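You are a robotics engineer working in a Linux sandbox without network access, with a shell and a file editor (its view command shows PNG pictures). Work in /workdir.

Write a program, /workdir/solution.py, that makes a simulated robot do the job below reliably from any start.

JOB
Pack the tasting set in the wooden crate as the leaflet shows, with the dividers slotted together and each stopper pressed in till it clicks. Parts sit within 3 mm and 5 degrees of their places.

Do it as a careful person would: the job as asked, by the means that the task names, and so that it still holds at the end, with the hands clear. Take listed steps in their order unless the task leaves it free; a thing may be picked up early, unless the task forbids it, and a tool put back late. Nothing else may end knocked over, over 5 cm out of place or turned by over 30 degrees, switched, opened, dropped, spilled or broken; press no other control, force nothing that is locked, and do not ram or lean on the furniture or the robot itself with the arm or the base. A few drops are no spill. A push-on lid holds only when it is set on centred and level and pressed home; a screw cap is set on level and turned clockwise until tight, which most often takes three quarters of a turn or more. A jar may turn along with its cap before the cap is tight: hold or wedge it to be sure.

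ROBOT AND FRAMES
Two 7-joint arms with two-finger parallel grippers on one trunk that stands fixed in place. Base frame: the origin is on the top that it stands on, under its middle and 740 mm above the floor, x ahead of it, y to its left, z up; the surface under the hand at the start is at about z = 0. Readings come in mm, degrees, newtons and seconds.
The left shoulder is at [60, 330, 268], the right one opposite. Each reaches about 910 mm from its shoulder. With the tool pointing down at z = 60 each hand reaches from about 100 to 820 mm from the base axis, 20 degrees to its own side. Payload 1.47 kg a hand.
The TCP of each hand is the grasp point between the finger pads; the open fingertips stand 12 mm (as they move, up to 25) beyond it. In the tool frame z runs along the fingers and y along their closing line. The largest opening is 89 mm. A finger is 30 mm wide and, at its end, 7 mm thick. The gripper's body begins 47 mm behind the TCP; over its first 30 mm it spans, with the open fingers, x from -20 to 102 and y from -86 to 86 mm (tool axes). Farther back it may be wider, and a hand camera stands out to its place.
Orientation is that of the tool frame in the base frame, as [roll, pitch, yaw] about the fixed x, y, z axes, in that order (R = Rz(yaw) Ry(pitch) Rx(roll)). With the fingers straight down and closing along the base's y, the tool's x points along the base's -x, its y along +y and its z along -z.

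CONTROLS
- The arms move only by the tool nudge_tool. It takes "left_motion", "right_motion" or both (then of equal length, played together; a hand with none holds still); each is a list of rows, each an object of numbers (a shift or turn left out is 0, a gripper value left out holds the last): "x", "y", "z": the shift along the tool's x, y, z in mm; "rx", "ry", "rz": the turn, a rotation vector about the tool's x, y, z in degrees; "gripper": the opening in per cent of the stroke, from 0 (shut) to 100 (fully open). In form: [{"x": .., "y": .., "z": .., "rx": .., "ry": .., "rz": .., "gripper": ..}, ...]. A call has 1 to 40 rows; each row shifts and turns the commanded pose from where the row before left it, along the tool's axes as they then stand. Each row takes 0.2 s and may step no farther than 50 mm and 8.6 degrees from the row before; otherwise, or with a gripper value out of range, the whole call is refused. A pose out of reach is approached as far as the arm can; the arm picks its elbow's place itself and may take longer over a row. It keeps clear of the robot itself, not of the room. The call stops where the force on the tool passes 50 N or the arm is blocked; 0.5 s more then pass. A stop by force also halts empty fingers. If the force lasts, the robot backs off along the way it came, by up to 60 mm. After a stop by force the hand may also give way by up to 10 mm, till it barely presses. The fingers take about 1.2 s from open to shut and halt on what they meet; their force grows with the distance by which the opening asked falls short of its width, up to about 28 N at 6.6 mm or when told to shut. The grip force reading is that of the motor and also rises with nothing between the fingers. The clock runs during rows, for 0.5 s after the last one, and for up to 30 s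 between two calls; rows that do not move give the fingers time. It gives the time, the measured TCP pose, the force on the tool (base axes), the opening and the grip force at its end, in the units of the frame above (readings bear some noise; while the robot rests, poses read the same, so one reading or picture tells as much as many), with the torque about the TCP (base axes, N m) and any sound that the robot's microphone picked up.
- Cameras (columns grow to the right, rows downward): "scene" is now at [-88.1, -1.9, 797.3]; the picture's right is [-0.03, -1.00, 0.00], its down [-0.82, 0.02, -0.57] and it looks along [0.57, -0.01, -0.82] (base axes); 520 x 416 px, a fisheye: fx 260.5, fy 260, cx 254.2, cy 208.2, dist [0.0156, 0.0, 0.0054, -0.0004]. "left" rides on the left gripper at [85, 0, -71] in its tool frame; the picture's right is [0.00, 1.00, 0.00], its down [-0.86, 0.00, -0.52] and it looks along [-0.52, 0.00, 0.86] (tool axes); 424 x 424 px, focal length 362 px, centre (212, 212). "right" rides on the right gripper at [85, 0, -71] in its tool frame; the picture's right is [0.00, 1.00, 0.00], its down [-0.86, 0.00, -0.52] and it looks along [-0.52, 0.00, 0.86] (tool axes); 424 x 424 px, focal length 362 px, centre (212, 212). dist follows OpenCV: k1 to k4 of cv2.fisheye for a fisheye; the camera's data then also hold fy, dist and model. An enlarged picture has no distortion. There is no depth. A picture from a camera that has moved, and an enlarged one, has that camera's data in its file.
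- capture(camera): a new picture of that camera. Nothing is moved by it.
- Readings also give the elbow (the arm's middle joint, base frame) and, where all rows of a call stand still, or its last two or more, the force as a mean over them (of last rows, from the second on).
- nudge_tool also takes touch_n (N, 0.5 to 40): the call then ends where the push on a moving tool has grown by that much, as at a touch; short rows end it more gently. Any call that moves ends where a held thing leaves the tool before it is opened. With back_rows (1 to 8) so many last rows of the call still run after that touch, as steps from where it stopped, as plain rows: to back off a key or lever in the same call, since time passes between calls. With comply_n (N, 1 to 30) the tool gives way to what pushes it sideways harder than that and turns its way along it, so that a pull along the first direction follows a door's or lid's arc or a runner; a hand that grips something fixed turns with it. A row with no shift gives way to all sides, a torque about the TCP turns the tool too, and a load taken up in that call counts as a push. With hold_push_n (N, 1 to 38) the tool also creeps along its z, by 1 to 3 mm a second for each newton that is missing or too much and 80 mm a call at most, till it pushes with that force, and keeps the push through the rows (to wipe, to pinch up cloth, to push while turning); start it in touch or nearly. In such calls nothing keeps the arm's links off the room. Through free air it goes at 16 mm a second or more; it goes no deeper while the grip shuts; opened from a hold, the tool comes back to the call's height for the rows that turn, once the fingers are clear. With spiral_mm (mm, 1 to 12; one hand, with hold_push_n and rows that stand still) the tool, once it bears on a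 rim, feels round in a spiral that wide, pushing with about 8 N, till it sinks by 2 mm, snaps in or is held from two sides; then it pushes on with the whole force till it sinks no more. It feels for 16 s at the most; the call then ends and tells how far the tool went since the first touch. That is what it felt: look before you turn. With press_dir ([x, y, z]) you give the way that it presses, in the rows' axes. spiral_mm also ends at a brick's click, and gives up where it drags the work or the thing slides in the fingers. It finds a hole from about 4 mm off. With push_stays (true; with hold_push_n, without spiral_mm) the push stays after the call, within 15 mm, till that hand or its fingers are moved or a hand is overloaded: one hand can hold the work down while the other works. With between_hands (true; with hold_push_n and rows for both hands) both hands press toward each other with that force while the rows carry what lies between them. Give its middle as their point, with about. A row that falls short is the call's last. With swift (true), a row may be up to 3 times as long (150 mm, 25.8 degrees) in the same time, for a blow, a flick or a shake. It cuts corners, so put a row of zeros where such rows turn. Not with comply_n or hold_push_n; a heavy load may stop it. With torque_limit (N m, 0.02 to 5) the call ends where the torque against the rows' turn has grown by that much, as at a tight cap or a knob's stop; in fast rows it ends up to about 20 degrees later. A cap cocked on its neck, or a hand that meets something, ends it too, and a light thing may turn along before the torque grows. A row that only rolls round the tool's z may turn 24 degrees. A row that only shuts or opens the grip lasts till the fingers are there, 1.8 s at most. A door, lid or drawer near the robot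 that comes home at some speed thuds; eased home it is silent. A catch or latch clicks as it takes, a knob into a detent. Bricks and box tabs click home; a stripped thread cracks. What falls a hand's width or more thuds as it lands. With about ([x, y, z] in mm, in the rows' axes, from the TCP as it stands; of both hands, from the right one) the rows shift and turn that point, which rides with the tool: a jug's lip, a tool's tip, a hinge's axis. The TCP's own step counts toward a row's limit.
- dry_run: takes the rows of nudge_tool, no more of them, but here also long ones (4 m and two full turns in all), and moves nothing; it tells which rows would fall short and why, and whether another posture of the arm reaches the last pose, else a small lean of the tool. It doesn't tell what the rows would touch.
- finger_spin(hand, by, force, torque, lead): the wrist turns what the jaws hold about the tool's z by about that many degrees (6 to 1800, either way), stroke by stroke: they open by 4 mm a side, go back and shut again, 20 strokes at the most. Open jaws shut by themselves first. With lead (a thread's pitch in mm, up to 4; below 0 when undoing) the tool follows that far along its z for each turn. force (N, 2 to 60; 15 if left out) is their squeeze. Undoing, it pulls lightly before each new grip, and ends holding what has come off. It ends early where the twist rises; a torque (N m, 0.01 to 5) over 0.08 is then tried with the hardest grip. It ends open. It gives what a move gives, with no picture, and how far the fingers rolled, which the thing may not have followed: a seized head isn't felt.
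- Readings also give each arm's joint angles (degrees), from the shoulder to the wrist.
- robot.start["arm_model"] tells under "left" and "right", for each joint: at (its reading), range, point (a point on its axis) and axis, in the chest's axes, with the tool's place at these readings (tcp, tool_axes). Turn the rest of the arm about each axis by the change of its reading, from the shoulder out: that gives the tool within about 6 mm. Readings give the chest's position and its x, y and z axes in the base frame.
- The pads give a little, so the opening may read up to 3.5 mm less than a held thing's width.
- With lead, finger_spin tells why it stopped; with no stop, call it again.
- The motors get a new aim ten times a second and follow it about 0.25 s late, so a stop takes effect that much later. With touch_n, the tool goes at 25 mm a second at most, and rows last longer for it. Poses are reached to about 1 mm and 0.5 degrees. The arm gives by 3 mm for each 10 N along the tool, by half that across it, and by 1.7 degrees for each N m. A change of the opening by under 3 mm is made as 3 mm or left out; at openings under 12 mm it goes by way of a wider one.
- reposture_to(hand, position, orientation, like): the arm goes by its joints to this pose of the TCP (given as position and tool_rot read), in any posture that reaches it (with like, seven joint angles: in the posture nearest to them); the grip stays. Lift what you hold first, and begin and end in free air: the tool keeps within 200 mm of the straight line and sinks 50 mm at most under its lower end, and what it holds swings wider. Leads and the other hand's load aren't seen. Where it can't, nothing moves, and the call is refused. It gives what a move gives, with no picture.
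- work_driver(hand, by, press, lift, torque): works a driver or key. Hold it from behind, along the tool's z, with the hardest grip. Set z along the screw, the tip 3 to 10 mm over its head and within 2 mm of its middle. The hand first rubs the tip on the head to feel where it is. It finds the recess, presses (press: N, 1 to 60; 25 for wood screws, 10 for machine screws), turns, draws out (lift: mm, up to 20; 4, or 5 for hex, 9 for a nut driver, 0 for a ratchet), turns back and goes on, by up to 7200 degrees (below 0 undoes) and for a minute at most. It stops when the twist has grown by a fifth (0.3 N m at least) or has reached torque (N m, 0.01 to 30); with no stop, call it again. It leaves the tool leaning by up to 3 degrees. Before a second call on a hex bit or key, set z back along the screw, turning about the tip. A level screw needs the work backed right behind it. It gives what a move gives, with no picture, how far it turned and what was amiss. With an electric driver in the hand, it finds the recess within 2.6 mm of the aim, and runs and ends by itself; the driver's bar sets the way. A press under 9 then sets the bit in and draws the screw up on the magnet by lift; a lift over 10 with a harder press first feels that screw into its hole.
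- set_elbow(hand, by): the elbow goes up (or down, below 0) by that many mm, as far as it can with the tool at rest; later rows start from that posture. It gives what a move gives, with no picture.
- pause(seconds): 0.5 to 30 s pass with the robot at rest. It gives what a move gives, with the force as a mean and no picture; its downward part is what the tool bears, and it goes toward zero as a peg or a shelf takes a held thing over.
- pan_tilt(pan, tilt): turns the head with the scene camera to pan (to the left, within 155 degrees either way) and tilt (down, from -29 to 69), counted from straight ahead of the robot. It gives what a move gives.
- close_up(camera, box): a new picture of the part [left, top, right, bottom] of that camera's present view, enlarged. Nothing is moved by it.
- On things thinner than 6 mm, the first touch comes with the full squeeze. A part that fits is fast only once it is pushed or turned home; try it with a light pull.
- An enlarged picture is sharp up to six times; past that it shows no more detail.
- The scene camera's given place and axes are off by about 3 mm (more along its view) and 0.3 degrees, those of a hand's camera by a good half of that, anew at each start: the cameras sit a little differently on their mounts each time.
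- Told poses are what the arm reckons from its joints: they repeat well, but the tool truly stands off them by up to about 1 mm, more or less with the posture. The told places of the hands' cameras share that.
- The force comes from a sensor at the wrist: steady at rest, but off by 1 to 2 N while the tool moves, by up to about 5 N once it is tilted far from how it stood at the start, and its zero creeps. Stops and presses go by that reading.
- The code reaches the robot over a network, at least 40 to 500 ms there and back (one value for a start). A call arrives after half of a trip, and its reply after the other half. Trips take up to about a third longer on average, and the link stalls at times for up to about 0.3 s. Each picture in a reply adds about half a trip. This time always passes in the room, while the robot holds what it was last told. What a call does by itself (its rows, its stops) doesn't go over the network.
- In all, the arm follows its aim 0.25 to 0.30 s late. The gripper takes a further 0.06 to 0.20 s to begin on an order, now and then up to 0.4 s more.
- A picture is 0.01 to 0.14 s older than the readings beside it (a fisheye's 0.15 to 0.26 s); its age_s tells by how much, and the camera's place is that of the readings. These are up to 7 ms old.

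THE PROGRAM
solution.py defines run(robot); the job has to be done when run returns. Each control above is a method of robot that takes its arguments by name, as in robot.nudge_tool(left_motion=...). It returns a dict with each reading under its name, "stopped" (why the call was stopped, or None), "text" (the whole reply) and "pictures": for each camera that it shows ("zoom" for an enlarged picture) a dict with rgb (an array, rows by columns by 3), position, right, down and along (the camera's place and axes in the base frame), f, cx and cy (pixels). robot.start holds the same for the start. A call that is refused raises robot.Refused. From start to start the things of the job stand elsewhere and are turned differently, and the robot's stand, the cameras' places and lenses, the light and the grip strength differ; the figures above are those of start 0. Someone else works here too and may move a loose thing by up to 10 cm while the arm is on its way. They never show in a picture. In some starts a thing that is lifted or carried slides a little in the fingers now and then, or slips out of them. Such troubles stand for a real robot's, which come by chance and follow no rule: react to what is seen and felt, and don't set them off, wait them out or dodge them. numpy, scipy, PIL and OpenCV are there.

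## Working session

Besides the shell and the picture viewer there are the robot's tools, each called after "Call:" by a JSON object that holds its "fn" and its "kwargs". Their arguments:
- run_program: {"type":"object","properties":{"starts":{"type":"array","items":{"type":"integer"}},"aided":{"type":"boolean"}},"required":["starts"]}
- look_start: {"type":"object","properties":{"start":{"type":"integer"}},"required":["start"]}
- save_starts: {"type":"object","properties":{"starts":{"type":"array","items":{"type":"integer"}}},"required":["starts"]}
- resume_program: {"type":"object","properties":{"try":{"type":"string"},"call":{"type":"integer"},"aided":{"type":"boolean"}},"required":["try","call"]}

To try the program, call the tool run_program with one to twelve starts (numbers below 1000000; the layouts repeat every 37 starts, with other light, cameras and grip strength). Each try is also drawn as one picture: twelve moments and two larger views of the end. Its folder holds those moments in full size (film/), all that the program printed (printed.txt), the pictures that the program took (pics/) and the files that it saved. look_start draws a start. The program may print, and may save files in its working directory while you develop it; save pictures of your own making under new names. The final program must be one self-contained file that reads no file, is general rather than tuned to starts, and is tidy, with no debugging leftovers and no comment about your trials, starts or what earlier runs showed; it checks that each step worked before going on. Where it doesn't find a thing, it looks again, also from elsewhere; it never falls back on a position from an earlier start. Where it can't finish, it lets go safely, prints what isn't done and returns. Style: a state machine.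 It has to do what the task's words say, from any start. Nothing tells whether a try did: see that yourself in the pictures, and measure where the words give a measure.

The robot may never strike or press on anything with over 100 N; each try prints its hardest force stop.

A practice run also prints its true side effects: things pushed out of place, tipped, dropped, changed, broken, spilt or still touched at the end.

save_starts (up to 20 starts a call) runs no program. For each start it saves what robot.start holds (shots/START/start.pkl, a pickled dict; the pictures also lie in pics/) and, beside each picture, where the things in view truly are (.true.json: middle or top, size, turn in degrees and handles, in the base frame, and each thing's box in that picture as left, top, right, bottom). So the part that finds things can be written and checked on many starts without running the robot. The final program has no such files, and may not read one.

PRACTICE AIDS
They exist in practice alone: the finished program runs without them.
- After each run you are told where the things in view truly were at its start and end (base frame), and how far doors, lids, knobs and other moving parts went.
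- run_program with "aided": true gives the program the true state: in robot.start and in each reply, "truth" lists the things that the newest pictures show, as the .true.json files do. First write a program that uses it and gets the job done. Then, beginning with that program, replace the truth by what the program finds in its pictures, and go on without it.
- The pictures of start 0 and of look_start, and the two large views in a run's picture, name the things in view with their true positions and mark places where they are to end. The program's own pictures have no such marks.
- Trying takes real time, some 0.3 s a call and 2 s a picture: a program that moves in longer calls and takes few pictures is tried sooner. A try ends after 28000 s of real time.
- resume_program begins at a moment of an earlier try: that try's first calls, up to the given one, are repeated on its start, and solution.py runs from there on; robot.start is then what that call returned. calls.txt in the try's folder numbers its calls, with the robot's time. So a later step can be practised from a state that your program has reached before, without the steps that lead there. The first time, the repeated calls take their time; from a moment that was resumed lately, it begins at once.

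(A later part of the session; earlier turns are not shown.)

```bash
cd /workdir; sed -n 1,420p src/j_job.py
```

```text
# ---------------------------------------------------------------- the job

def camera_pose(x, y, z, yaw, dip):
    """The tool pose with the hand's camera at this place, looking that way (in degrees)."""
    R = tool_down(rad(yaw), rad(dip) - CAMERA_DIP)
    return Pose(np.array([x, y, z]) - R @ CAMERA_AT, R)


PARKED = {"left": Pose(np.array([-130.0, 750, 330]), tool_down(rad(30))),
          "right": Pose(np.array([150.0, -760, 350]), tool_down(rad(-150)))}
HEAD_POSES = [(-3, 62), (-15, 55), (12, 68)]
TOURS = [[camera_pose(*row) for row in rows] for rows in (
    [(220, -600, 430, 90, 65), (620, -330, 430, 180, 68), (540, -20, 430, 180, 72), (330, 130, 430, 180, 68),
     (330, -130, 430, 180, 68), (400, -420, 430, 180, 72)],
    [(480, -560, 430, 120, 66), (330, -330, 430, -10, 64), (330, -20, 430, -20, 62), (260, 230, 430, -90, 62),
     (200, -120, 430, -110, 64)])]
SWING_HEIGHT = 290.0    # the arm changes its posture no lower than this
BERTH = 30.0            # is given to the other arm, as a moving hand cuts corners
CRATE_FIT = 0.25        # the score of a crate that is really there
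CENTRED = 2.0           # a solid farther than this from its place is set in again
SEARCH = 1.6 * np.array([0 * X, 0 * X, X, -X, Y, -Y])    # how the aim is varied when a thing doesn't go in
MOST_TROUBLES, MOST_TRIES, MOST_STATES = 25, 24, 1200


class Job:
    """The state machine. Each state is a method that gives the next one."""

    def __init__(self, robot):
        self.robot, self.world, self.arms = robot, World(), Arms(robot)
        self.eyes, self.planner = Eyes(robot, self.arms), Planner(self.world, self.arms)
        self.hand = None        # the one at work; the other is parked
        self.plan = None
        self.place = None       # where in the crate the plan leads, if it does
        self.grasp = None       # how a thing is held, if one is
        self.waiting = None     # and how the other hand holds it, during a hand-over
        self.strays = []        # dividers, where they were lost or found fallen
        self.exit = None        # the pose to back off to, while the fingers are among things
        self.views = []         # of the whole table, from the last survey
        self.tries = Counter()
        self.troubles = 0
        self.reviewed = self.crate_doubted = False

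    def run(self):
        state = self.begin
        for _ in range(MOST_STATES):
            try:
                state = state()
            except (Trouble, self.robot.Refused) as trouble:
                print(f"Trouble in state {state.__name__}: {trouble}")
                self.troubles += 1
                state = self.recover if self.troubles < MOST_TROUBLES else None
            if state is None:
                break
        self.finish()

    # ------------------------------------------------------------ moving

    def load(self, gap=0.0):
        """The balls of the hand at work, at least that far open, and of what it holds."""
        held = [balls(self.grasp.thing.skin()[::2], 1.0)] if self.grasp else []
        return np.vstack([hand_balls(max(self.arms.gap(self.hand), gap)), *held])

    def try_travel(self, pose, q=None, gap=None, floor=None):
        """Go to a pose, over all that is on the table; tells whether there was a way."""
        hand, arms = self.hand, self.arms
        load = self.load(gap or 0)
        if q is None:
            q = posture(hand, pose.p, pose.R)[0]
        if flip_of(q) != flip_of(arms.joints(hand)) and not self.flip_wrist(q, gap):
            return False
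        for attempt in range(2):
            path = self.planner.route(hand, pose, q, load, floor or self.world.skyline()) or self.planner.route(hand, pose, q, load, RIM + 8)
            hindrance = arms.hindrance(hand, path) if path else "no route"
            if not hindrance:
                arms.move(hand, path, 35.0 if self.grasp else 45.0, gap=gap)
                arms.raise_elbow(hand, q)
                arms.reach(hand, pose)
                arms.rest()
                return True
            if attempt or flip_of(q) or "no clear posture" in hindrance:
                return False
            self.straighten()

    def straighten(self):
        """Rise, and take up the plain posture there, unless that means a wide swing close to the shoulder."""
        hand, arms = self.hand, self.arms
        high = arms.tool(hand).at_height(max(arms.tool(hand).p[2], SWING_HEIGHT))
        if arms.hindrance(hand, [high]):
            return
        arms.move(hand, [high])
        q, short = posture(hand, high.p, high.R)
        swing = np.abs(q - arms.joints(hand)).max()
        if short < 1 and rad(5) < swing < rad(200 if dist(high.p[:2], shoulder(hand)[:2]) > 280 else 60):
            arms.reposture(hand, q)

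    def flip_wrist(self, q, gap):
        """Flip the wrist, or flip it back, as that posture has it: high up, and well away from the shoulder."""
        hand, flips = self.hand, (flip_of(self.arms.joints(self.hand)), flip_of(q))
        near = Pose(*forward(hand, q if flip_of(q) else self.arms.joints(hand))[:2])
        x, y, _ = near.p - shoulder(hand)
        outward = heading(np.clip(math.atan2(y, x), -rad(45), rad(45)))
        for twist, (reach, rise) in product((180, 120, 240), ((300, 0), (360, 50))):
            high = Pose(shoulder(hand) + reach * outward, tool_down(near.yaw + rad(twist))).at_height(SWING_HEIGHT + rise)
            (first, short), (second, also_short) = (posture(hand, high.p, high.R, flip) for flip in flips)
            if max(short, also_short) < 1 and (flip_of(first), flip_of(second)) == flips:
                if self.try_travel(high, first, gap) and self.arms.reposture(hand, second):
                    return True
        return False

    def work_free(self):
        """Leave a pose from which no route leads on: as far up as it goes, if need be aslant and with the tool turned."""
        hand, tool = self.hand, self.arms.tool(self.hand)
        outward, load = unit((tool.p - shoulder(hand)) * [1, 1, 0]), self.load()
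        for rise, aside, twist in product((140, 70, 20), (0, 90, -90, 180), (0, 30, -30)):
            shift = min(rise, SWING_HEIGHT + 50 - tool.p[2]) * Z + 70 * about_z(rad(aside)) @ outward
            goal = Pose(tool.p + shift, about_z(rad(twist)) @ tool.R)
            room = [self.world.clearance(*carried(load, pose.p, pose.R)) for pose in map(tool.towards, [goal] * 8, np.linspace(0, 1, 8))]
            if min(room) > min(room[0], 8) - 1 and not self.arms.hindrance(hand, [goal]):
                self.arms.move(hand, [goal], 18.0)
                return

    def travel(self, pose, q=None, gap=None, floor=None):
        if not self.try_travel(pose, q, gap, floor):
            raise Trouble("no way leads there")

    def park(self, floor=None):
        q = posture(self.hand, PARKED[self.hand].p, PARKED[self.hand].R)[0]
        way = PARKED[self.hand], q, None if self.grasp else STROKE, floor
        if not self.try_travel(*way):
            self.work_free()
            self.travel(*way)
        if np.abs(self.arms.joints(self.hand) - q).max() > rad(20):
            self.arms.reposture(self.hand, q)

    def use(self, hand):
        if self.hand not in (None, hand):
            self.park()
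        self.hand = hand

    def approach(self, station, gap=None):
        """Go to a station's backed-off pose; tells whether the arm got there and can go on in. If not, it starts afresh."""
        if (self.try_travel(station.above, station.q, gap)
                and not self.arms.hindrance(self.hand, [station.pose, station.pose.shifted(-8 * Z)])):
            return True
        self.planner.failed[self.hand] += [station.pose] * 2
        self.park()
        return False

    def is_at(self, pose):
        tool = self.arms.tool(self.hand)
        return dist(tool.p, pose.p) < 14 and tool.angle_to(pose) < rad(18)

    def go_in(self, station, pose, touch=5.0):
        """Go from a station's backed-off pose to a pose on its way; tells whether something was felt before."""
        hand, arms = self.hand, self.arms
        arms.reach(hand, station.above)
        self.exit = station.above
        return arms.move(hand, [pose], 10.0, touch) or arms.reach(hand, pose, touch)

    def feel_along(self, way, length, touch):
        """Go that way till something is felt, and ease off; gives how far the tool went."""
        hand, arms = self.hand, self.arms
        start, unloaded = arms.tool(hand), arms.force(hand)
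        if arms.move(hand, [start.shifted(length * way)], 2.0, touch):
            arms.rest()
        gone, push = (arms.tool(hand).p - start.p) @ way, (unloaded - arms.force(hand)) @ way
        if push > 2:
            arms.shift(hand, [(1 - push) / GIVE * way])
        return gone

    def sink_to(self, z, touch):
        """Feel straight down; gives how far above the height z the tool was stopped."""
        height = self.arms.tool(self.hand).p[2] - z
        return height - self.feel_along(-Z, height + 7, touch)

    def lower(self, station, sink, touch=4.0):
        """Go down till something is felt, about sink below a station; gives how far above that it was."""
        z = station.pose.p[2] - sink
        if self.go_in(station, station.pose.shifted(7 * Z), touch):
            return self.arms.tool(self.hand).p[2] - z
        return self.sink_to(z, touch)

    def back_off(self):
        if self.exit is not None:
            self.arms.move(self.hand, [self.exit], 18.0)
            self.arms.reach(self.hand, self.exit)
            self.arms.rest()
            self.exit = None

    def let_go(self):
        grasp, self.grasp = self.grasp, None
        self.arms.grip(self.hand, max(grasp.opening - 2, 0))
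        self.back_off()

    def change_hands(self):
        """Go on with the other hand, while this one stays where it is."""
        hand, arms = self.hand, self.arms
        load = [balls(self.grasp.thing.moved(arms.tool(hand)).skin())] if self.grasp else []
        self.world.other_arm = np.vstack([limb_balls(hand, arms.joints(hand), arms.gap(hand)), *load]) + [0, 0, 0, BERTH]
        self.hand, self.grasp, self.waiting = OTHER[hand], self.waiting, self.grasp

    # ------------------------------------------------------------ looking

    def shots_from(self, poses):
        shots = [self.eyes.shoot(self.hand) for pose in poses if self.try_travel(pose, gap=STROKE)]
        if not shots:
            raise Trouble("the camera can't be brought there")
        return shots

    def views_around(self, point, half, count):
        """Close views of a point from different sides, one after the other."""
        tried, taken = [], []
        while len(taken) < count and (pose := self.planner.viewpoint(self.hand, point, tried, taken)):
            tried.append(pose)
            if self.try_travel(pose, gap=STROKE):
                taken.append(pose)
                yield self.eyes.look(self.hand, point, half)

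    def close_views(self, solid):
        return list(self.views_around(solid.p, 4 * solid.shape.half, 3))

    def identify(self, views, sure, region=TABLE):
        """Find the solids that are still to be packed, beyond those that are sure."""
        world = self.world
        for view in views:
            view.hide(world.leaflet.out([x * X + up * LEAFLET_UP for x in (-200, 200) for up in (15, LEAFLET_LENGTH)]))
        finder = Finder(views, world.ground, region, [solid for solid in world.loose if solid not in sure])
        for solid in world.contents() + sure:
            finder.explain(solid)
        world.loose = list(sure)
        for colour in (*reversed(COLOURS), "brown"):
            world.loose += finder.find([shape for shape, tint in world.unseen().elements() if tint == colour], colour)

    def find_near(self, solid):
        """Find a solid that was left lying, and may have rolled."""
        count = len(self.world.loose)
        self.identify(self.close_views(solid), self.world.loose, (solid.p[:2] - 100, solid.p[:2] + 100))
        if len(self.world.loose) == count:
            raise Trouble(f"the {solid} has rolled away")

    def check_free(self, view, point, but=None):
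        """Make sure that no unknown glass or bottle stands near a point."""
        finder = Finder([view], self.world.ground, (point[:2] - 90, point[:2] + 90))
        for solid in self.world.loose + self.world.contents() + [but] * (but is not None):
            finder.explain(solid, 6.0)
        for colour in COLOURS:
            for stranger in finder.next([GLASS, BOTTLE], colour).values():
                if stranger.fit > GOOD_FIT and showing(view, stranger)[0] > 0.6:
                    raise Trouble(f"a {stranger} has been put near by")

    def find_again(self, thing):
        """Fit a thing anew, from the hand that is about to take it."""
        view = self.eyes.look(self.hand)
        if isinstance(thing, Divider) and thing.fallen:
            views = self.world.hide_known_edges([view, self.eyes.look("scene", thing.middle, 170)], thing)
            seen, value = fit_fallen(views, thing, 2 * np.eye(3)[:2], rad(1) * Z[None])
            if value < FALLEN_FIT:
                raise Trouble(f"the fallen {thing} isn't seen where it was")
            return seen
        if isinstance(thing, Divider):
            (near, value), (far, far_value) = (fit_divider([one], thing) for one in (view, self.eyes.look("scene", thing.p, 170)))
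            if max(value, far_value) < DIVIDER_FIT:
                raise Trouble(f"the {thing} isn't seen where it was")
            along = np.median(near.pose.into([thing.p, near.p, far.p])[:, 0])
            return replace(near, pose=near.pose.shifted(along * near.pose.R[:, 0])) if value > DIVIDER_FIT else thing
        views = [self.eyes.look(self.hand, thing.p, 40)] if thing.shape is STOPPER else [view]
        seen, value = track(views, thing, self.world.ground)
        if value < SEEN_FIT:
            seen, value = track([self.eyes.look("scene", thing.p, 110)], thing, self.world.ground)
            if value < SEEN_FIT or dist(seen.p, thing.p) > 3:
                self.planner.failed[self.hand].append(self.plan.pick.pose)
                raise Trouble(f"the {thing} isn't seen where it was")
            seen = thing
        self.check_free(view, thing.p, seen)
        return seen

    def sight_grasp(self, view):
        """See whether the held solid has slid down between the pads or turned there; one view hardly tells its distance."""
        tool, thing = self.arms.tool(self.hand), self.grasp.thing
        if abs(self.arms.gap(self.hand) - self.grasp.width) > min(5, 0.6 * self.grasp.width):
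            raise Trouble(f"the {thing} is no longer held as it was")
        if isinstance(thing, Solid):
            solid, (x, y, z) = thing.moved(tool), tool.R.T
            views = [self.eyes.look(self.hand, solid.p, 28)] if solid.shape is STOPPER else [view]
            pads = tool.out((tip_reach(self.grasp.width) - 8) * Z)
            best, top = solid, fit_solid(views, solid, 0.6 * tool.R.T, rad(1) * y)[1]
            for shift, swing, lead in ((5 * unit(y[2] * y - Z), [], 0.12), ([2 * x, 2 * z], rad(10) * y, 0.25)):
                seen, value = fit_solid(views, solid, shift, swing, (4.0, 2.0, 0.7), pivot=pads)
                if dist(seen.along(-seen.shape.half), solid.along(-solid.shape.half)) < 3:
                    top = max(top, value)
                elif value > max(top + lead, GOOD_FIT):
                    best, top = seen, value
            self.grasp = replace(self.grasp, thing=best.moved(tool.inverse()))

    def crate_views(self, views):
        """The views, without what lies over the crate."""
        things = self.world.contents() + ([self.grasp.thing.moved(self.arms.tool(self.hand))] if self.grasp else [])
        views = [copy(view) for view in views]
        for view in views:
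            view.free = view.free.copy()
            for thing in things:
                skin = thing.skin()
                view.hide(skin[skin[:, 2] > RIM - 5])
        return views

    def sight_crate(self, view):
        """Fit the crate anew; tells whether it is where it was. If it seems not to be, the arm makes way for a clear look."""
        world, edges = self.world, grid_edges(self.world.seated)
        near, scene = self.crate_views([view, self.eyes.look("scene", world.crate.p, 250)])
        clearest = scene if scene.sees(world.crate.out(edges[:, :3])).mean() > 0.15 else near
        crate, value = fit_crate([clearest], world.crate, edges=edges)
        if value < CRATE_FIT or dist(crate.p, world.crate.p) > 4:
            if self.crate_doubted:      # a clear look has only just confirmed it
                self.crate_doubted = False
                return True
            self.park(RIM + 2 * BOTTLE.half)
            crate, value = find_crate([self.eyes.look("scene", world.crate.p, 300)])
            if value < CRATE_FIT:
                raise Trouble("the crate can't be seen")
            self.crate_doubted, world.crate = dist(crate.p, world.crate.p) < 3, crate
            return False
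        if near.sees(crate.out(edges[:, :3])).mean() > 0.2:
            seen = fit_crate([near], crate, (3, 1.5, 0.8), edges)[0]
            if self.grasp and isinstance(self.grasp.thing, Divider):       # it hides much
                crate = crate.towards(seen, 0.25)
            else:
                seen = refine_crate(near, seen, grid_edges(DIVIDER_SEATS[:2]))     # the short dividers have more play
                crate, view.pose = seen.at_height(MAT_TOP), view.pose.shifted((MAT_TOP - seen.p[2]) * Z)
        self.crate_doubted, world.crate = False, crate
        return True

    def sight_packed(self, views, place):
        """The solid in a place of the crate, in the crate's frame, if it shows. A stopper tells where its bottle is."""
        world = self.world
        solid = world.packed.get(place, place).moved(world.crate)
        shown = stopper_on(solid, place in world.pressed) if place in world.corked else solid
        seen, value = fit_solid(views, shown, 3 * np.eye(3)[:2], [], (0.8, 0.7), RIM, samples=250)
        if value > SEEN_FIT and dist(world.crate.into(seen.p)[:2], place.p[:2]) < 9:
            return replace(solid, p=solid.p + seen.p - shown.p).moved(world.crate.inverse())
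        return None

    def measure(self, view, place):
        if self.grasp:
            view.hide(self.grasp.thing.moved(self.arms.tool(self.hand)).skin())
        self.world.packed[place] = self.sight_packed([view], place) or self.world.packed[place]

    def inspect(self, place):
        """Measure a solid in the crate from the hand that stands over it."""
        view, self.reviewed = self.eyes.look(self.hand), False
        self.sight_crate(view)
        self.measure(view, place)

    def is_centred(self, place, within=CENTRED):
        return dist(self.world.packed[place].p, place.p) < within or self.tries["centre", place] > 3

    # ------------------------------------------------------------ states: taking stock

    def begin(self):
        for hand in SIDE:
            self.hand = hand
            self.park(275.0)
        self.hand = None
        return self.survey

    def survey(self):
        """Find the crate and what stands around it with the scene camera."""
        world, eyes = self.world, self.eyes
        self.use(None)
        for pan, tilt in HEAD_POSES:
            eyes.turn_head(pan, tilt)
            scene = eyes.calibrate([eyes.shoot("scene", np.array([320.0, y, 0]), 350) for y in (230, -240)])
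            (world.crate, crate_fit), (world.mat, mat_fit) = find_crate(scene), find_mat(scene)
            if crate_fit > CRATE_FIT and mat_fit > 0.1:
                break
        else:
            raise Trouble("the crate can't be found")
        world.leaflet = find_leaflet(scene, world.mat)[0]
        self.use("right")
        views = eyes.calibrate(self.shots_from(TOURS[0]))
        world.mat = fit_mat(views, world.mat)[0]
        world.crate = fit_crate(self.crate_views(views), world.crate, (5, 2.5, 0.8), grid_edges(world.seated))[0]
        if eyes.correction is None:
            eyes.correction = register(scene, world.crate, world.mat)
            for view in scene:
                view.pose = eyes.correction @ view.pose
        self.views = views + scene
        world.leaflet, world.stand = find_leaflet(self.views, world.mat)[0], find_stand(self.views, world.mat)[0]
        cloth = find_cloth(self.views)
        world.cloth = cKDTree(cloth) if len(cloth) else None
        return self.take_stock

    def take_stock(self):
        """Find the bottles, stoppers and glasses; look closer at doubtful ones, and from elsewhere for missing ones."""
        world, views, inspected = self.world, self.views, []
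        for place in world.places_for(Solid(STOPPER, "brown", Z, Z)):      # a stopper may have slipped into a bottle
            stopper, value = fit_solid(views, stopper_on(world.packed[place].moved(world.crate)), np.eye(3)[:2], [])
            if value > GOOD_FIT and self.tries["press", place] < 2:
                world.corked.add(place)
        known = [solid for solid in world.loose if solid.fit > GOOD_FIT]
        fits = [track(views, solid, world.ground) for solid in known]
        sure = [seen for solid, (seen, value) in zip(known, fits) if value > GOOD_FIT and dist(seen.p, solid.p) < 2]
        self.identify(views, sure)
        for place in BOTTLE_PLACES + GLASS_PLACES:      # and another thing into its cell
            if place not in world.packed and (place.shape, place.colour) in world.unseen() and not world.free_seats():
                seen = self.sight_packed(views, place)
                if seen and all(dist(solid.p, world.crate.out(seen.p)) > 20 for solid in world.loose):
                    world.packed[place] = seen
        if world.unseen():
            views += [self.eyes.develop(shot) for shot in self.shots_from(TOURS[1])]
            self.identify(views, sure)
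        for _ in range(2):
            doubtful = [solid for solid in world.loose if solid not in sure and (solid.shape is STOPPER or solid.fit < GOOD_FIT)
                        and all(dist(solid.p, other.p) > 20 for other in inspected)]
            if doubtful:
                for solid in sorted(doubtful, key=lambda solid: solid.p[1]):
                    views += self.close_views(solid)
                inspected += doubtful
                doubtful += [solid for solid in world.loose for other in doubtful      # and what they may be mixed up with
```

```bash
cd /workdir; sed -n 420,892p src/j_job.py
```

```text
                doubtful += [solid for solid in world.loose for other in doubtful      # and what they may be mixed up with
                             if solid.colour == other.colour and solid.shape is not other.shape]
                self.identify(views, [solid for solid in world.loose if solid not in doubtful])
        for solid in list(world.loose):
            for place in world.places_for(solid):
                if solid.tilt < rad(10) and dist(world.crate.into(solid.p), place.p) < 10:
                    world.loose.remove(solid)
                    world.packed[place] = replace(place, p=np.append(world.crate.into(solid.p)[:2], place.p[2]))
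        self.reviewed = False
        return self.find_rack if world.free_seats() else self.choose

    def find_rack(self):
        """Find the dividers in the rack. One that is missing there may have slipped into its seat."""
        world = self.world
        self.use("left")
        x, y, _ = world.mat.out(RACK_AT)
        views = [self.eyes.look("scene", np.array([x, y, 30]), 220)]
        views += self.eyes.calibrate(self.shots_from([camera_pose(x, y - 125, 275, 90, 62), camera_pose(x - 110, y, 300, 10, 66)]))
        world.rack = find_rails(views, world.mat)
        world.dividers = find_dividers(views, world.rack, [seat.length for seat in world.free_seats()])
        if not world.missing_lengths():
            return self.choose
        self.park()
        view = self.eyes.look("scene", world.crate.p, 220)
        for seat in world.free_seats():
            if shows_seated(view, seat.moved(world.crate)) and self.tries["tamp", seat] < 3:
                self.place = seat
                return self.tamp_divider
        return self.find_fallen

    def find_fallen(self):
        """Look for a divider that has left the rack: where one was last lost or seen, and from the rack to the crate."""
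        world, length, searched, fits = self.world, self.world.missing_lengths()[0], [], []
        for pose in [stray.pose for stray in self.strays[:-4:-1]] + [world.rack.towards(world.crate, part) for part in (0, 0.5, 1)]:
            point = np.append(pose.p[:2], 30)
            if all(dist(point, other) > 60 for other in searched) and all(value < 2 * FALLEN_FIT for _, value in fits):
                views = world.hide_known_edges([self.eyes.look("scene", point, 220), *self.views_around(point, 190, 3)])
                fits.append(search_fallen(views, Divider(length, pose), world.support_distance, self.troubles))
                searched.append(point)
        divider, value = max(fits, key=lambda fit: fit[1])
        if value < max(FALLEN_FIT, (1.75 - 0.25 * self.tries["search"]) * FALLEN_FIT):     # a doubtful one only after more looks
            self.tries["search"] += 1
            raise Trouble("a divider can't be found")
        world.dividers.append(divider)
        if value > 2 * FALLEN_FIT:
            self.strays.append(divider)
        return self.choose

    # ------------------------------------------------------------ states: choosing

    def goal(self, place, thing):
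        """Where the held thing is brought for a place, and how far it then still goes down."""
        crate = self.world.crate
        if isinstance(thing, Divider):
            return replace(place, pose=crate @ place.pose.shifted(48 * Z)), 48.0
        sink = 10.0 if thing.shape is STOPPER else 1.0
        bottle = place if self.tries["seat", place] % 3 == 1 else self.world.packed.get(place)
        goal = (stopper_on(bottle) if thing.shape is STOPPER else place).moved(crate)
        return replace(goal, p=goal.p + sink * Z), sink

    def choose(self):
        """Plan the leaflet's next step."""
        world = self.world
        if seats := world.free_seats():
            options = [(divider, seat) for divider in world.dividers for seat in seats if divider.length == seat.length == seats[0].length]
            options.sort(key=lambda option: (not option[0].fallen,
                                             sum(dist(option[0].p, other.p) < 1.3 * RACK_PITCH for other in world.dividers),
                                             *(dist(p, shoulder("left")) for p in (option[0].p, world.crate.out(option[1].p)))))
            return self.plan_for(options)
        for place in world.packed:
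            if place in world.corked - world.pressed and self.tries["press", place] < 8:
                self.place = place
                return self.press_stopper
            if not self.is_centred(place):
                self.place = place
                return self.centre
        for shape in (BOTTLE, STOPPER, GLASS):
            options = [(solid, place) for solid in world.loose if solid.shape is shape
                       for place in [place for place in world.places_for(solid) if self.tries["take", place, shape] < MOST_TRIES][:1]]
            if options:
                options.sort(key=lambda option: (option[0].p[2] < RIM, option[0].tilt > rad(10), dist(option[0].p, world.crate.p)))
                return self.plan_for(options)
        return None if self.reviewed else self.review

    def plan_for(self, options):
        """Take the first of these things that can be brought to its place, or nearer to it; else clear the way to one."""
        for thing, place in options:
            goal = self.goal(place, thing)[0]
            plan = self.planner.best_plan(thing, [(0, [goal])] + self.planner.resting_goals(thing))
            if plan is None and isinstance(thing, Divider) and thing.fallen:
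                plan = self.planner.rescue_plan(thing, goal)
            if plan:
                self.plan, self.place = plan, place if plan.put.target is goal else None
                self.tries["take", place, getattr(thing, "shape", None)] += 1
                return self.take
        for thing, place in options:
            if self.tries["drag", place] < 3:
                self.plan, self.place = self.planner.shift_plan(thing, self.goal(place, thing)[0]), None
                if self.plan:
                    self.tries["drag", place] += 1
                    return self.take
        for thing, place in options:
            for other in sorted(self.world.loose, key=lambda other: dist(other.p, thing.p))[1:4]:
                plan = dist(other.p, thing.p) < 170 and self.planner.best_plan(other, self.planner.resting_goals(other, thing))
                if plan and self.tries["clear", thing] < 3:
                    self.plan, self.place = plan, None
                    self.tries["clear", thing] += 1
                    return self.take
        for thing, place in options:
            self.tries["take", place, getattr(thing, "shape", None)] += MOST_TRIES // 3
        self.planner.failed = {hand: [] for hand in SIDE}
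        raise Trouble("nothing of this step can be reached")

    # ------------------------------------------------------------ states: moving a thing

    def take(self):
        plan, arms, world = self.plan, self.arms, self.world
        self.use(plan.hand)
        if not self.approach(plan.pick, plan.grasp.opening):
            return self.choose
        things = world.dividers if isinstance(plan.pick.target, Divider) else world.loose
        index = things.index(plan.pick.target)
        things[index] = thing = self.find_again(plan.pick.target)
        pick = plan.pick = self.planner.station(self.hand, [thing], plan.grasp, thing, 0.0, slanted=True)
        if pick is None:
            return self.choose
        if not self.is_at(pick.above):
            return self.take
        del things[index]
        if plan.grasp.width == 0:
            return self.push
        self.seize(pick, plan.grasp)
        if isinstance(thing, Divider):
            self.exit = pick.pose.shifted(BACK_OFF * Z)
        if plan.dragged:
            return self.drag
        self.back_off()
        self.sight_grasp(self.eyes.look(self.hand))
        return self.hand_over if plan.handed else self.carry

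    def seize(self, pick, grasp):
        """Go in and shut the fingers. For the edges of a divider, the fingertips go on down to what it lies on."""
        arms, thing = self.arms, pick.target
        if self.go_in(pick, pick.pose, 2.5 if grasp.edgewise else 5.0):
            arms.shift(self.hand, [6 * unit(pick.way)])
            if dist(arms.tool(self.hand).p, pick.pose.p) > 4:
                self.planner.failed[self.hand].append(pick.pose)
                raise Trouble(f"the fingers met something on their way to the {thing}")
        if grasp.edgewise:
            self.feel_along(pick.pose.R[:, 2], 6.0, 2.5)
        arms.grip(self.hand, 0)
        gap = arms.gap(self.hand)
        if gap < 1 or abs(gap - grasp.width + 0.7) > (6.0 if grasp.edgewise or self.waiting else 2.5):
            arms.grip(self.hand, grasp.opening)
            self.planner.failed[self.hand].append(pick.pose)
            raise Trouble(f"the fingers didn't get hold of the {thing}")
        aside = (arms.tool(self.hand).into(thing.p) - grasp.thing.p) * [1, 0, 1]
        self.grasp = replace(grasp, thing=grasp.thing.moved(Pose(aside, np.eye(3))), width=grasp.width if self.waiting else gap)

    def hand_over(self):
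        """Hold a divider out, and have the other hand take it by its top."""
        arms, eyes, giver = self.arms, self.eyes, self.hand
        meeting = self.planner.meeting(giver, flip_of(arms.joints(giver)), self.grasp)
        if meeting is None:
            raise Trouble("the hands can't meet")
        give, take = meeting
        self.travel(give.pose, give.q)
        self.sight_grasp(None)
        divider, grasp = self.grasp.thing.moved(arms.tool(giver)), divider_grasp(self.grasp.thing.length)
        self.change_hands()
        if not self.approach(take, grasp.opening):
            raise Trouble("the hands can't meet")
        views = [eyes.look(giver), eyes.look(self.hand), eyes.look("scene", divider.middle, 170)]
        seen, value = fit_fallen(views, divider, 2 * np.eye(3), arms.tool(giver).R.T * [[rad(2)], [rad(3)], [rad(1)]])
        if value < FALLEN_FIT / 3:
            raise Trouble(f"the {divider} isn't seen in the hand")
        pose = seen.pose @ take.target.pose.inverse() @ take.pose
        self.seize(replace(take, target=seen, pose=pose), grasp)
        self.plan = Plan(self.hand, grasp, self.plan.put, self.plan.put)
        self.change_hands()
        self.exit = give.above
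        self.let_go()
        self.change_hands()
        return self.withdraw

    def withdraw(self):
        """End a hand-over: one hand leaves after the other, till only the one that holds the divider is at work."""
        self.back_off()
        self.park()
        self.change_hands()
        if self.waiting:
            return self.withdraw
        self.world.other_arm = None
        return self.recover if self.plan.handed or not self.grasp else self.carry

    def put_station(self):
        goal = self.goal(self.place, self.grasp.thing)[0] if self.place else self.plan.put.target
        station = self.planner.station(self.hand, [goal], self.grasp, None, 0.0)
        if station is None:
            raise Trouble(f"the {self.grasp.thing} can't be put there as it is held")
        aside = about_z(station.pose.yaw) @ SEARCH[self.tries["seat", self.place] % len(SEARCH)]
        return replace(station, pose=station.pose.shifted(aside))

    def carry(self):
        """Bring the held thing over its goal, and make sure of both."""
        thing = self.grasp.thing
        put = self.put_station()
        if not self.approach(put):
            return self.carry
        view = self.eyes.look(self.hand)
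        self.sight_grasp(view)
        if self.place is None:
            self.check_free(view, put.target.p, self.grasp.thing.moved(self.arms.tool(self.hand)))
        elif not self.sight_crate(view):
            return self.carry
        elif self.place in self.world.packed:
            self.measure(view, self.place)
        self.plan.put = self.put_station()
        if not self.is_at(self.plan.put.above):
            return self.carry
        if self.place is None:
            return self.set_down
        return self.seat_divider if isinstance(thing, Divider) else self.seat_stopper if thing.shape is STOPPER else self.seat_solid

    def seat(self, tolerance, touch, eases=0):
        """Lower the held thing into its place and let go. Where it catches, press a little and give way to the side."""
        hand, arms, put = self.hand, self.arms, self.plan.put
        sink, unloaded = self.goal(self.place, self.grasp.thing)[1], arms.force(hand)
        height = self.lower(put, sink, touch)
        for _ in range(eases):
            if height > tolerance:
                arms.shift(hand, [-4 * Z])
                arms.shift(hand, [((arms.force(hand) - unloaded) / [2.5, 2.5, GIVE]).clip([-2, -2, 0], [2, 2, 4])])
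                height = self.sink_to(put.pose.p[2] - sink, touch)
        if height < tolerance:
            self.let_go()
            return True
        self.back_off()
        if height > DIVIDER_HEIGHT + 10:
            raise Trouble(f"something is in the way of the {self.grasp.thing}")
        self.tries["seat", self.place] += 1
        if self.tries["seat", self.place] % len(SEARCH) == 0:
            self.tries["take", self.place, getattr(self.grasp.thing, "shape", None)] += MOST_TRIES // 4
            raise Trouble(f"the {self.grasp.thing} doesn't go in")
        return False

    def seat_divider(self):
        return self.tamp_divider if self.seat(12, 5.0, 4) else self.carry

    def seat_solid(self):
        if not self.seat(12, 3.0):
            return self.carry
        self.world.packed[self.place] = self.place
        self.tries["seat", self.place] = 0
        self.inspect(self.place)
        return self.choose

    def seat_stopper(self):
        if not self.seat(6, 3.0):
            return self.carry
        self.world.corked.add(self.place)
        return self.choose

    def set_down(self):
        """Leave the held thing on the table, to take it anew."""
        world, put = self.world, self.plan.put
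        thing = put.target
        if isinstance(thing, Divider):
            self.lower(put, 0.0)
            self.let_go()
            return self.survey
        drop = thing.lowest - world.ground(thing.p[None])[0]
        early = self.lower(put, drop) > drop + (6 if thing.tilt < rad(10) or thing.shape is STOPPER else 3.5)
        self.tries["land"] = self.tries["land"] + 1 if early else 0
        if self.tries["land"] % 2:
            self.planner.failed[self.hand].append(put.pose)
            raise Trouble(f"the {thing} lands on something")
        self.let_go()
        if early:       # at a second spot too: it has turned in the fingers
            return self.survey
        thing = replace(thing, p=thing.p - drop * Z)
        if thing.tilt < rad(10):
            world.loose.append(thing)
        else:
            self.find_near(thing)
        return self.choose

    def drag(self):
        """Draw a held solid along the table, bearing a little of its weight."""
        self.sweep(2.0)
        solid = self.grasp.thing.moved(self.arms.tool(self.hand))
        self.let_go()
        self.find_near(solid)
        return self.choose

    def push(self):
        """Push a fallen divider along with shut fingers."""
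        pick = self.plan.pick
        self.planner.failed[self.hand].append(pick.pose)
        if self.go_in(pick, pick.pose, 2.5):
            self.arms.shift(self.hand, [2 * Z])
        self.sweep(0.0)
        self.strays.append(self.plan.grasp.thing.moved(self.arms.tool(self.hand)))
        self.back_off()
        return self.find_rack

    def sweep(self, lift):
        """Move the tool along the table as far as the plan says, or till something is felt."""
        arms, plan = self.arms, self.plan
        start = arms.tool(self.hand).shifted(lift * Z)
        path = [start, start.shifted((plan.put.pose.p - plan.pick.pose.p) * [1, 1, 0])]
        if not arms.hindrance(self.hand, path):
            arms.move(self.hand, path, 8.0, 8.0)
        self.exit = arms.tool(self.hand).shifted(BACK_OFF * plan.pick.way)

    def centre(self):
        """Lift a solid that stands off the middle of its cell just clear of the floor, and shift it."""
        world, arms, place = self.world, self.arms, self.place
        self.tries["centre", place] += 1
        plan = self.plan = self.planner.best_plan(world.packed[place].moved(world.crate), [(0, [place.moved(world.crate)])])
        if plan is None:
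            return self.choose
        self.use(plan.hand)
        if not self.approach(plan.pick, plan.grasp.opening):
            return self.choose
        self.inspect(place)
        solid = world.packed[place].moved(world.crate)
        plan.pick = self.planner.station(self.hand, [solid], plan.grasp, solid, 0.0)
        if self.is_centred(place, 0.7 * CENTRED) or plan.pick is None or not self.is_at(plan.pick.above):
            return self.choose
        self.seize(plan.pick, plan.grasp)
        tool = arms.tool(self.hand)
        goal = tool.shifted(world.crate.out(place.p) - tool.out(self.grasp.thing.p)).at_height(tool.p[2])
        arms.move(self.hand, [tool.shifted(4 * Z)], 4.0)
        arms.reach(self.hand, goal.shifted(4 * Z), 4.0)
        self.sink_to(goal.p[2], 3.0)
        self.exit = goal.shifted(BACK_OFF * Z)
        self.let_go()
        self.inspect(place)
        return self.choose

    # ------------------------------------------------------------ states: pressing

    def feel_top(self, top, touch):
        """Come down on a point with shut fingers; gives how far above it they were stopped."""
        station = self.planner.press_station(self.hand, top)
        if station is None:
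            raise Trouble("the fingers can't be brought there")
        if not self.is_at(station.above):
            self.travel(station.above, station.q)
        self.arms.grip(self.hand, 0)
        return self.lower(station, 0.0, touch)

    def tamp_divider(self):
        """Press a divider home, and feel that its top is level with the rim."""
        world = self.world
        self.tries["tamp", self.place] += 1
        top = world.crate.out(self.place.pose.out(DIVIDER_HEIGHT * Z))
        height = self.feel_top(top, 9.0)
        self.back_off()
        if abs(height) > 2.5:
            raise Trouble(f"the {self.place} isn't in its seat")
        world.seated.append(self.place)
        return self.find_rack if world.missing_lengths() or any(other.fallen for other in world.dividers) else self.choose

    def press_stopper(self):
        """Press in small steps till it clicks, while keeping the fingers from dragging the bottle."""
        world, arms = self.world, self.arms
        self.tries["press", self.place] += 1
        self.use(self.hand or "right")
        stopper = stopper_on(world.packed[self.place].moved(world.crate))
        station = self.planner.press_station(self.hand, stopper.along(STOPPER.half))
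        self.travel(station.above, station.q, 40.0)
        self.inspect(self.place)
        stopper, unloaded = stopper_on(world.packed[self.place].moved(world.crate)), arms.force(self.hand)
        height = self.feel_top(stopper.along(STOPPER.half), 3.0)
        if height > 7:
            return self.find_askew
        if height < -4:
            world.corked.remove(self.place)
            raise Trouble("the stopper isn't on its bottle")
        shifts, clicked = [], False
        while not clicked and (push := arms.force(self.hand) - unloaded)[2] < 36 and len(shifts) < 16:
            shifts.append((push / 3).clip(-1, 1) * [1, 1, 0] - 2.5 * Z)
            arms.shift(self.hand, shifts[-1:])
            clicked = "snap" in arms.readings["text"] or "click" in arms.readings["text"]
        arms.shift(self.hand, [-shift for shift in reversed(shifts)])
        self.back_off()
        if clicked:
            world.pressed.add(self.place)
        self.arms.grip(self.hand, 40.0)
        self.inspect(self.place)
        return self.choose

    def find_askew(self):
        """Find how a stopper lies that is on its bottle but not in the neck, to take it anew."""
        world = self.world
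        self.back_off()
        mouth = world.packed[self.place].moved(world.crate).along(BOTTLE.half - 2)
        views = list(self.views_around(mouth + STOPPER.half * Z, 4 * STOPPER.half, 3))
        finder = Finder(views, lambda points, upright=True: np.full(points.shape[:-1], mouth[2]), (mouth[:2] - 25, mouth[:2] + 25))
        world.corked.remove(self.place)
        world.loose += finder.find([STOPPER], "brown")
        return self.choose

    # ------------------------------------------------------------ states: ending and recovering

    def review(self):
        """Look the crate over from several sides."""
        world = self.world
        self.use("right")
        views = []
        for view in self.views_around(world.crate.p + CRATE_HEIGHT * Z, 160, 3):
            self.sight_crate(view)
            view.pose = world.crate.inverse() @ view.pose
            views.append(view)
        if not views:
            raise Trouble("the camera can't be brought to the crate")
        for view in views:
            view.pose = world.crate @ view.pose
        for place in list(world.packed):
            seen = self.sight_packed(views, place)
            if seen is None and place not in world.corked:
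                del world.packed[place]
            elif seen and dist(seen.p, place.p) > CENTRED:
                world.packed[place] = seen
        self.reviewed = True
        self.tries["review"] += 1
        return self.survey if world.unseen() and self.tries["review"] < 3 else self.choose

    def recover(self):
        """Get the fingers out, put down what they still hold, and look at everything anew."""
        arms = self.arms
        arms.rest()
        if self.grasp and isinstance(self.grasp.thing, Divider):
            self.strays.append(self.grasp.thing.moved(arms.tool(self.hand)))
        if self.grasp and arms.gap(self.hand) < 0.5 * self.grasp.width:
            self.grasp = None
        if self.world.other_arm is not None:
            return self.withdraw
        self.back_off()
        if self.grasp is None:
            return self.survey
        self.place = None
        for station in (self.planner.refuge(self.hand, self.grasp), self.plan.pick):
            if station and self.try_travel(station.above, station.q):
                self.plan.put = station
                return self.set_down
        self.work_free()
        raise Trouble(f"the {self.grasp.thing} can't be put down")

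    def finish(self):
        world = self.world
        try:
            while world.other_arm is not None:
                self.withdraw()
            if self.grasp:
                self.travel(self.plan.pick.above, self.plan.pick.q)
                self.lower(self.plan.pick, 0.0)
                self.let_go()
            self.back_off()
            self.use(None)
        except (Trouble, self.robot.Refused) as trouble:
            print(f"The hand could not be cleared: {trouble}")
        undone = ([f"{seat} not seated" for seat in DIVIDER_SEATS if seat not in world.seated]
                  + [f"{place} not packed" for place in BOTTLE_PLACES + GLASS_PLACES if place not in world.packed]
                  + [f"{place} not centred" for place, solid in world.packed.items() if dist(solid.p, place.p) > 3]
                  + [f"stopper of the {place} not clicked in" for place in BOTTLE_PLACES if place not in world.pressed])
        print("Not done: " + ", ".join(undone) if undone else "The tasting set is packed.")


def run(robot):
    Job(robot).run()
```

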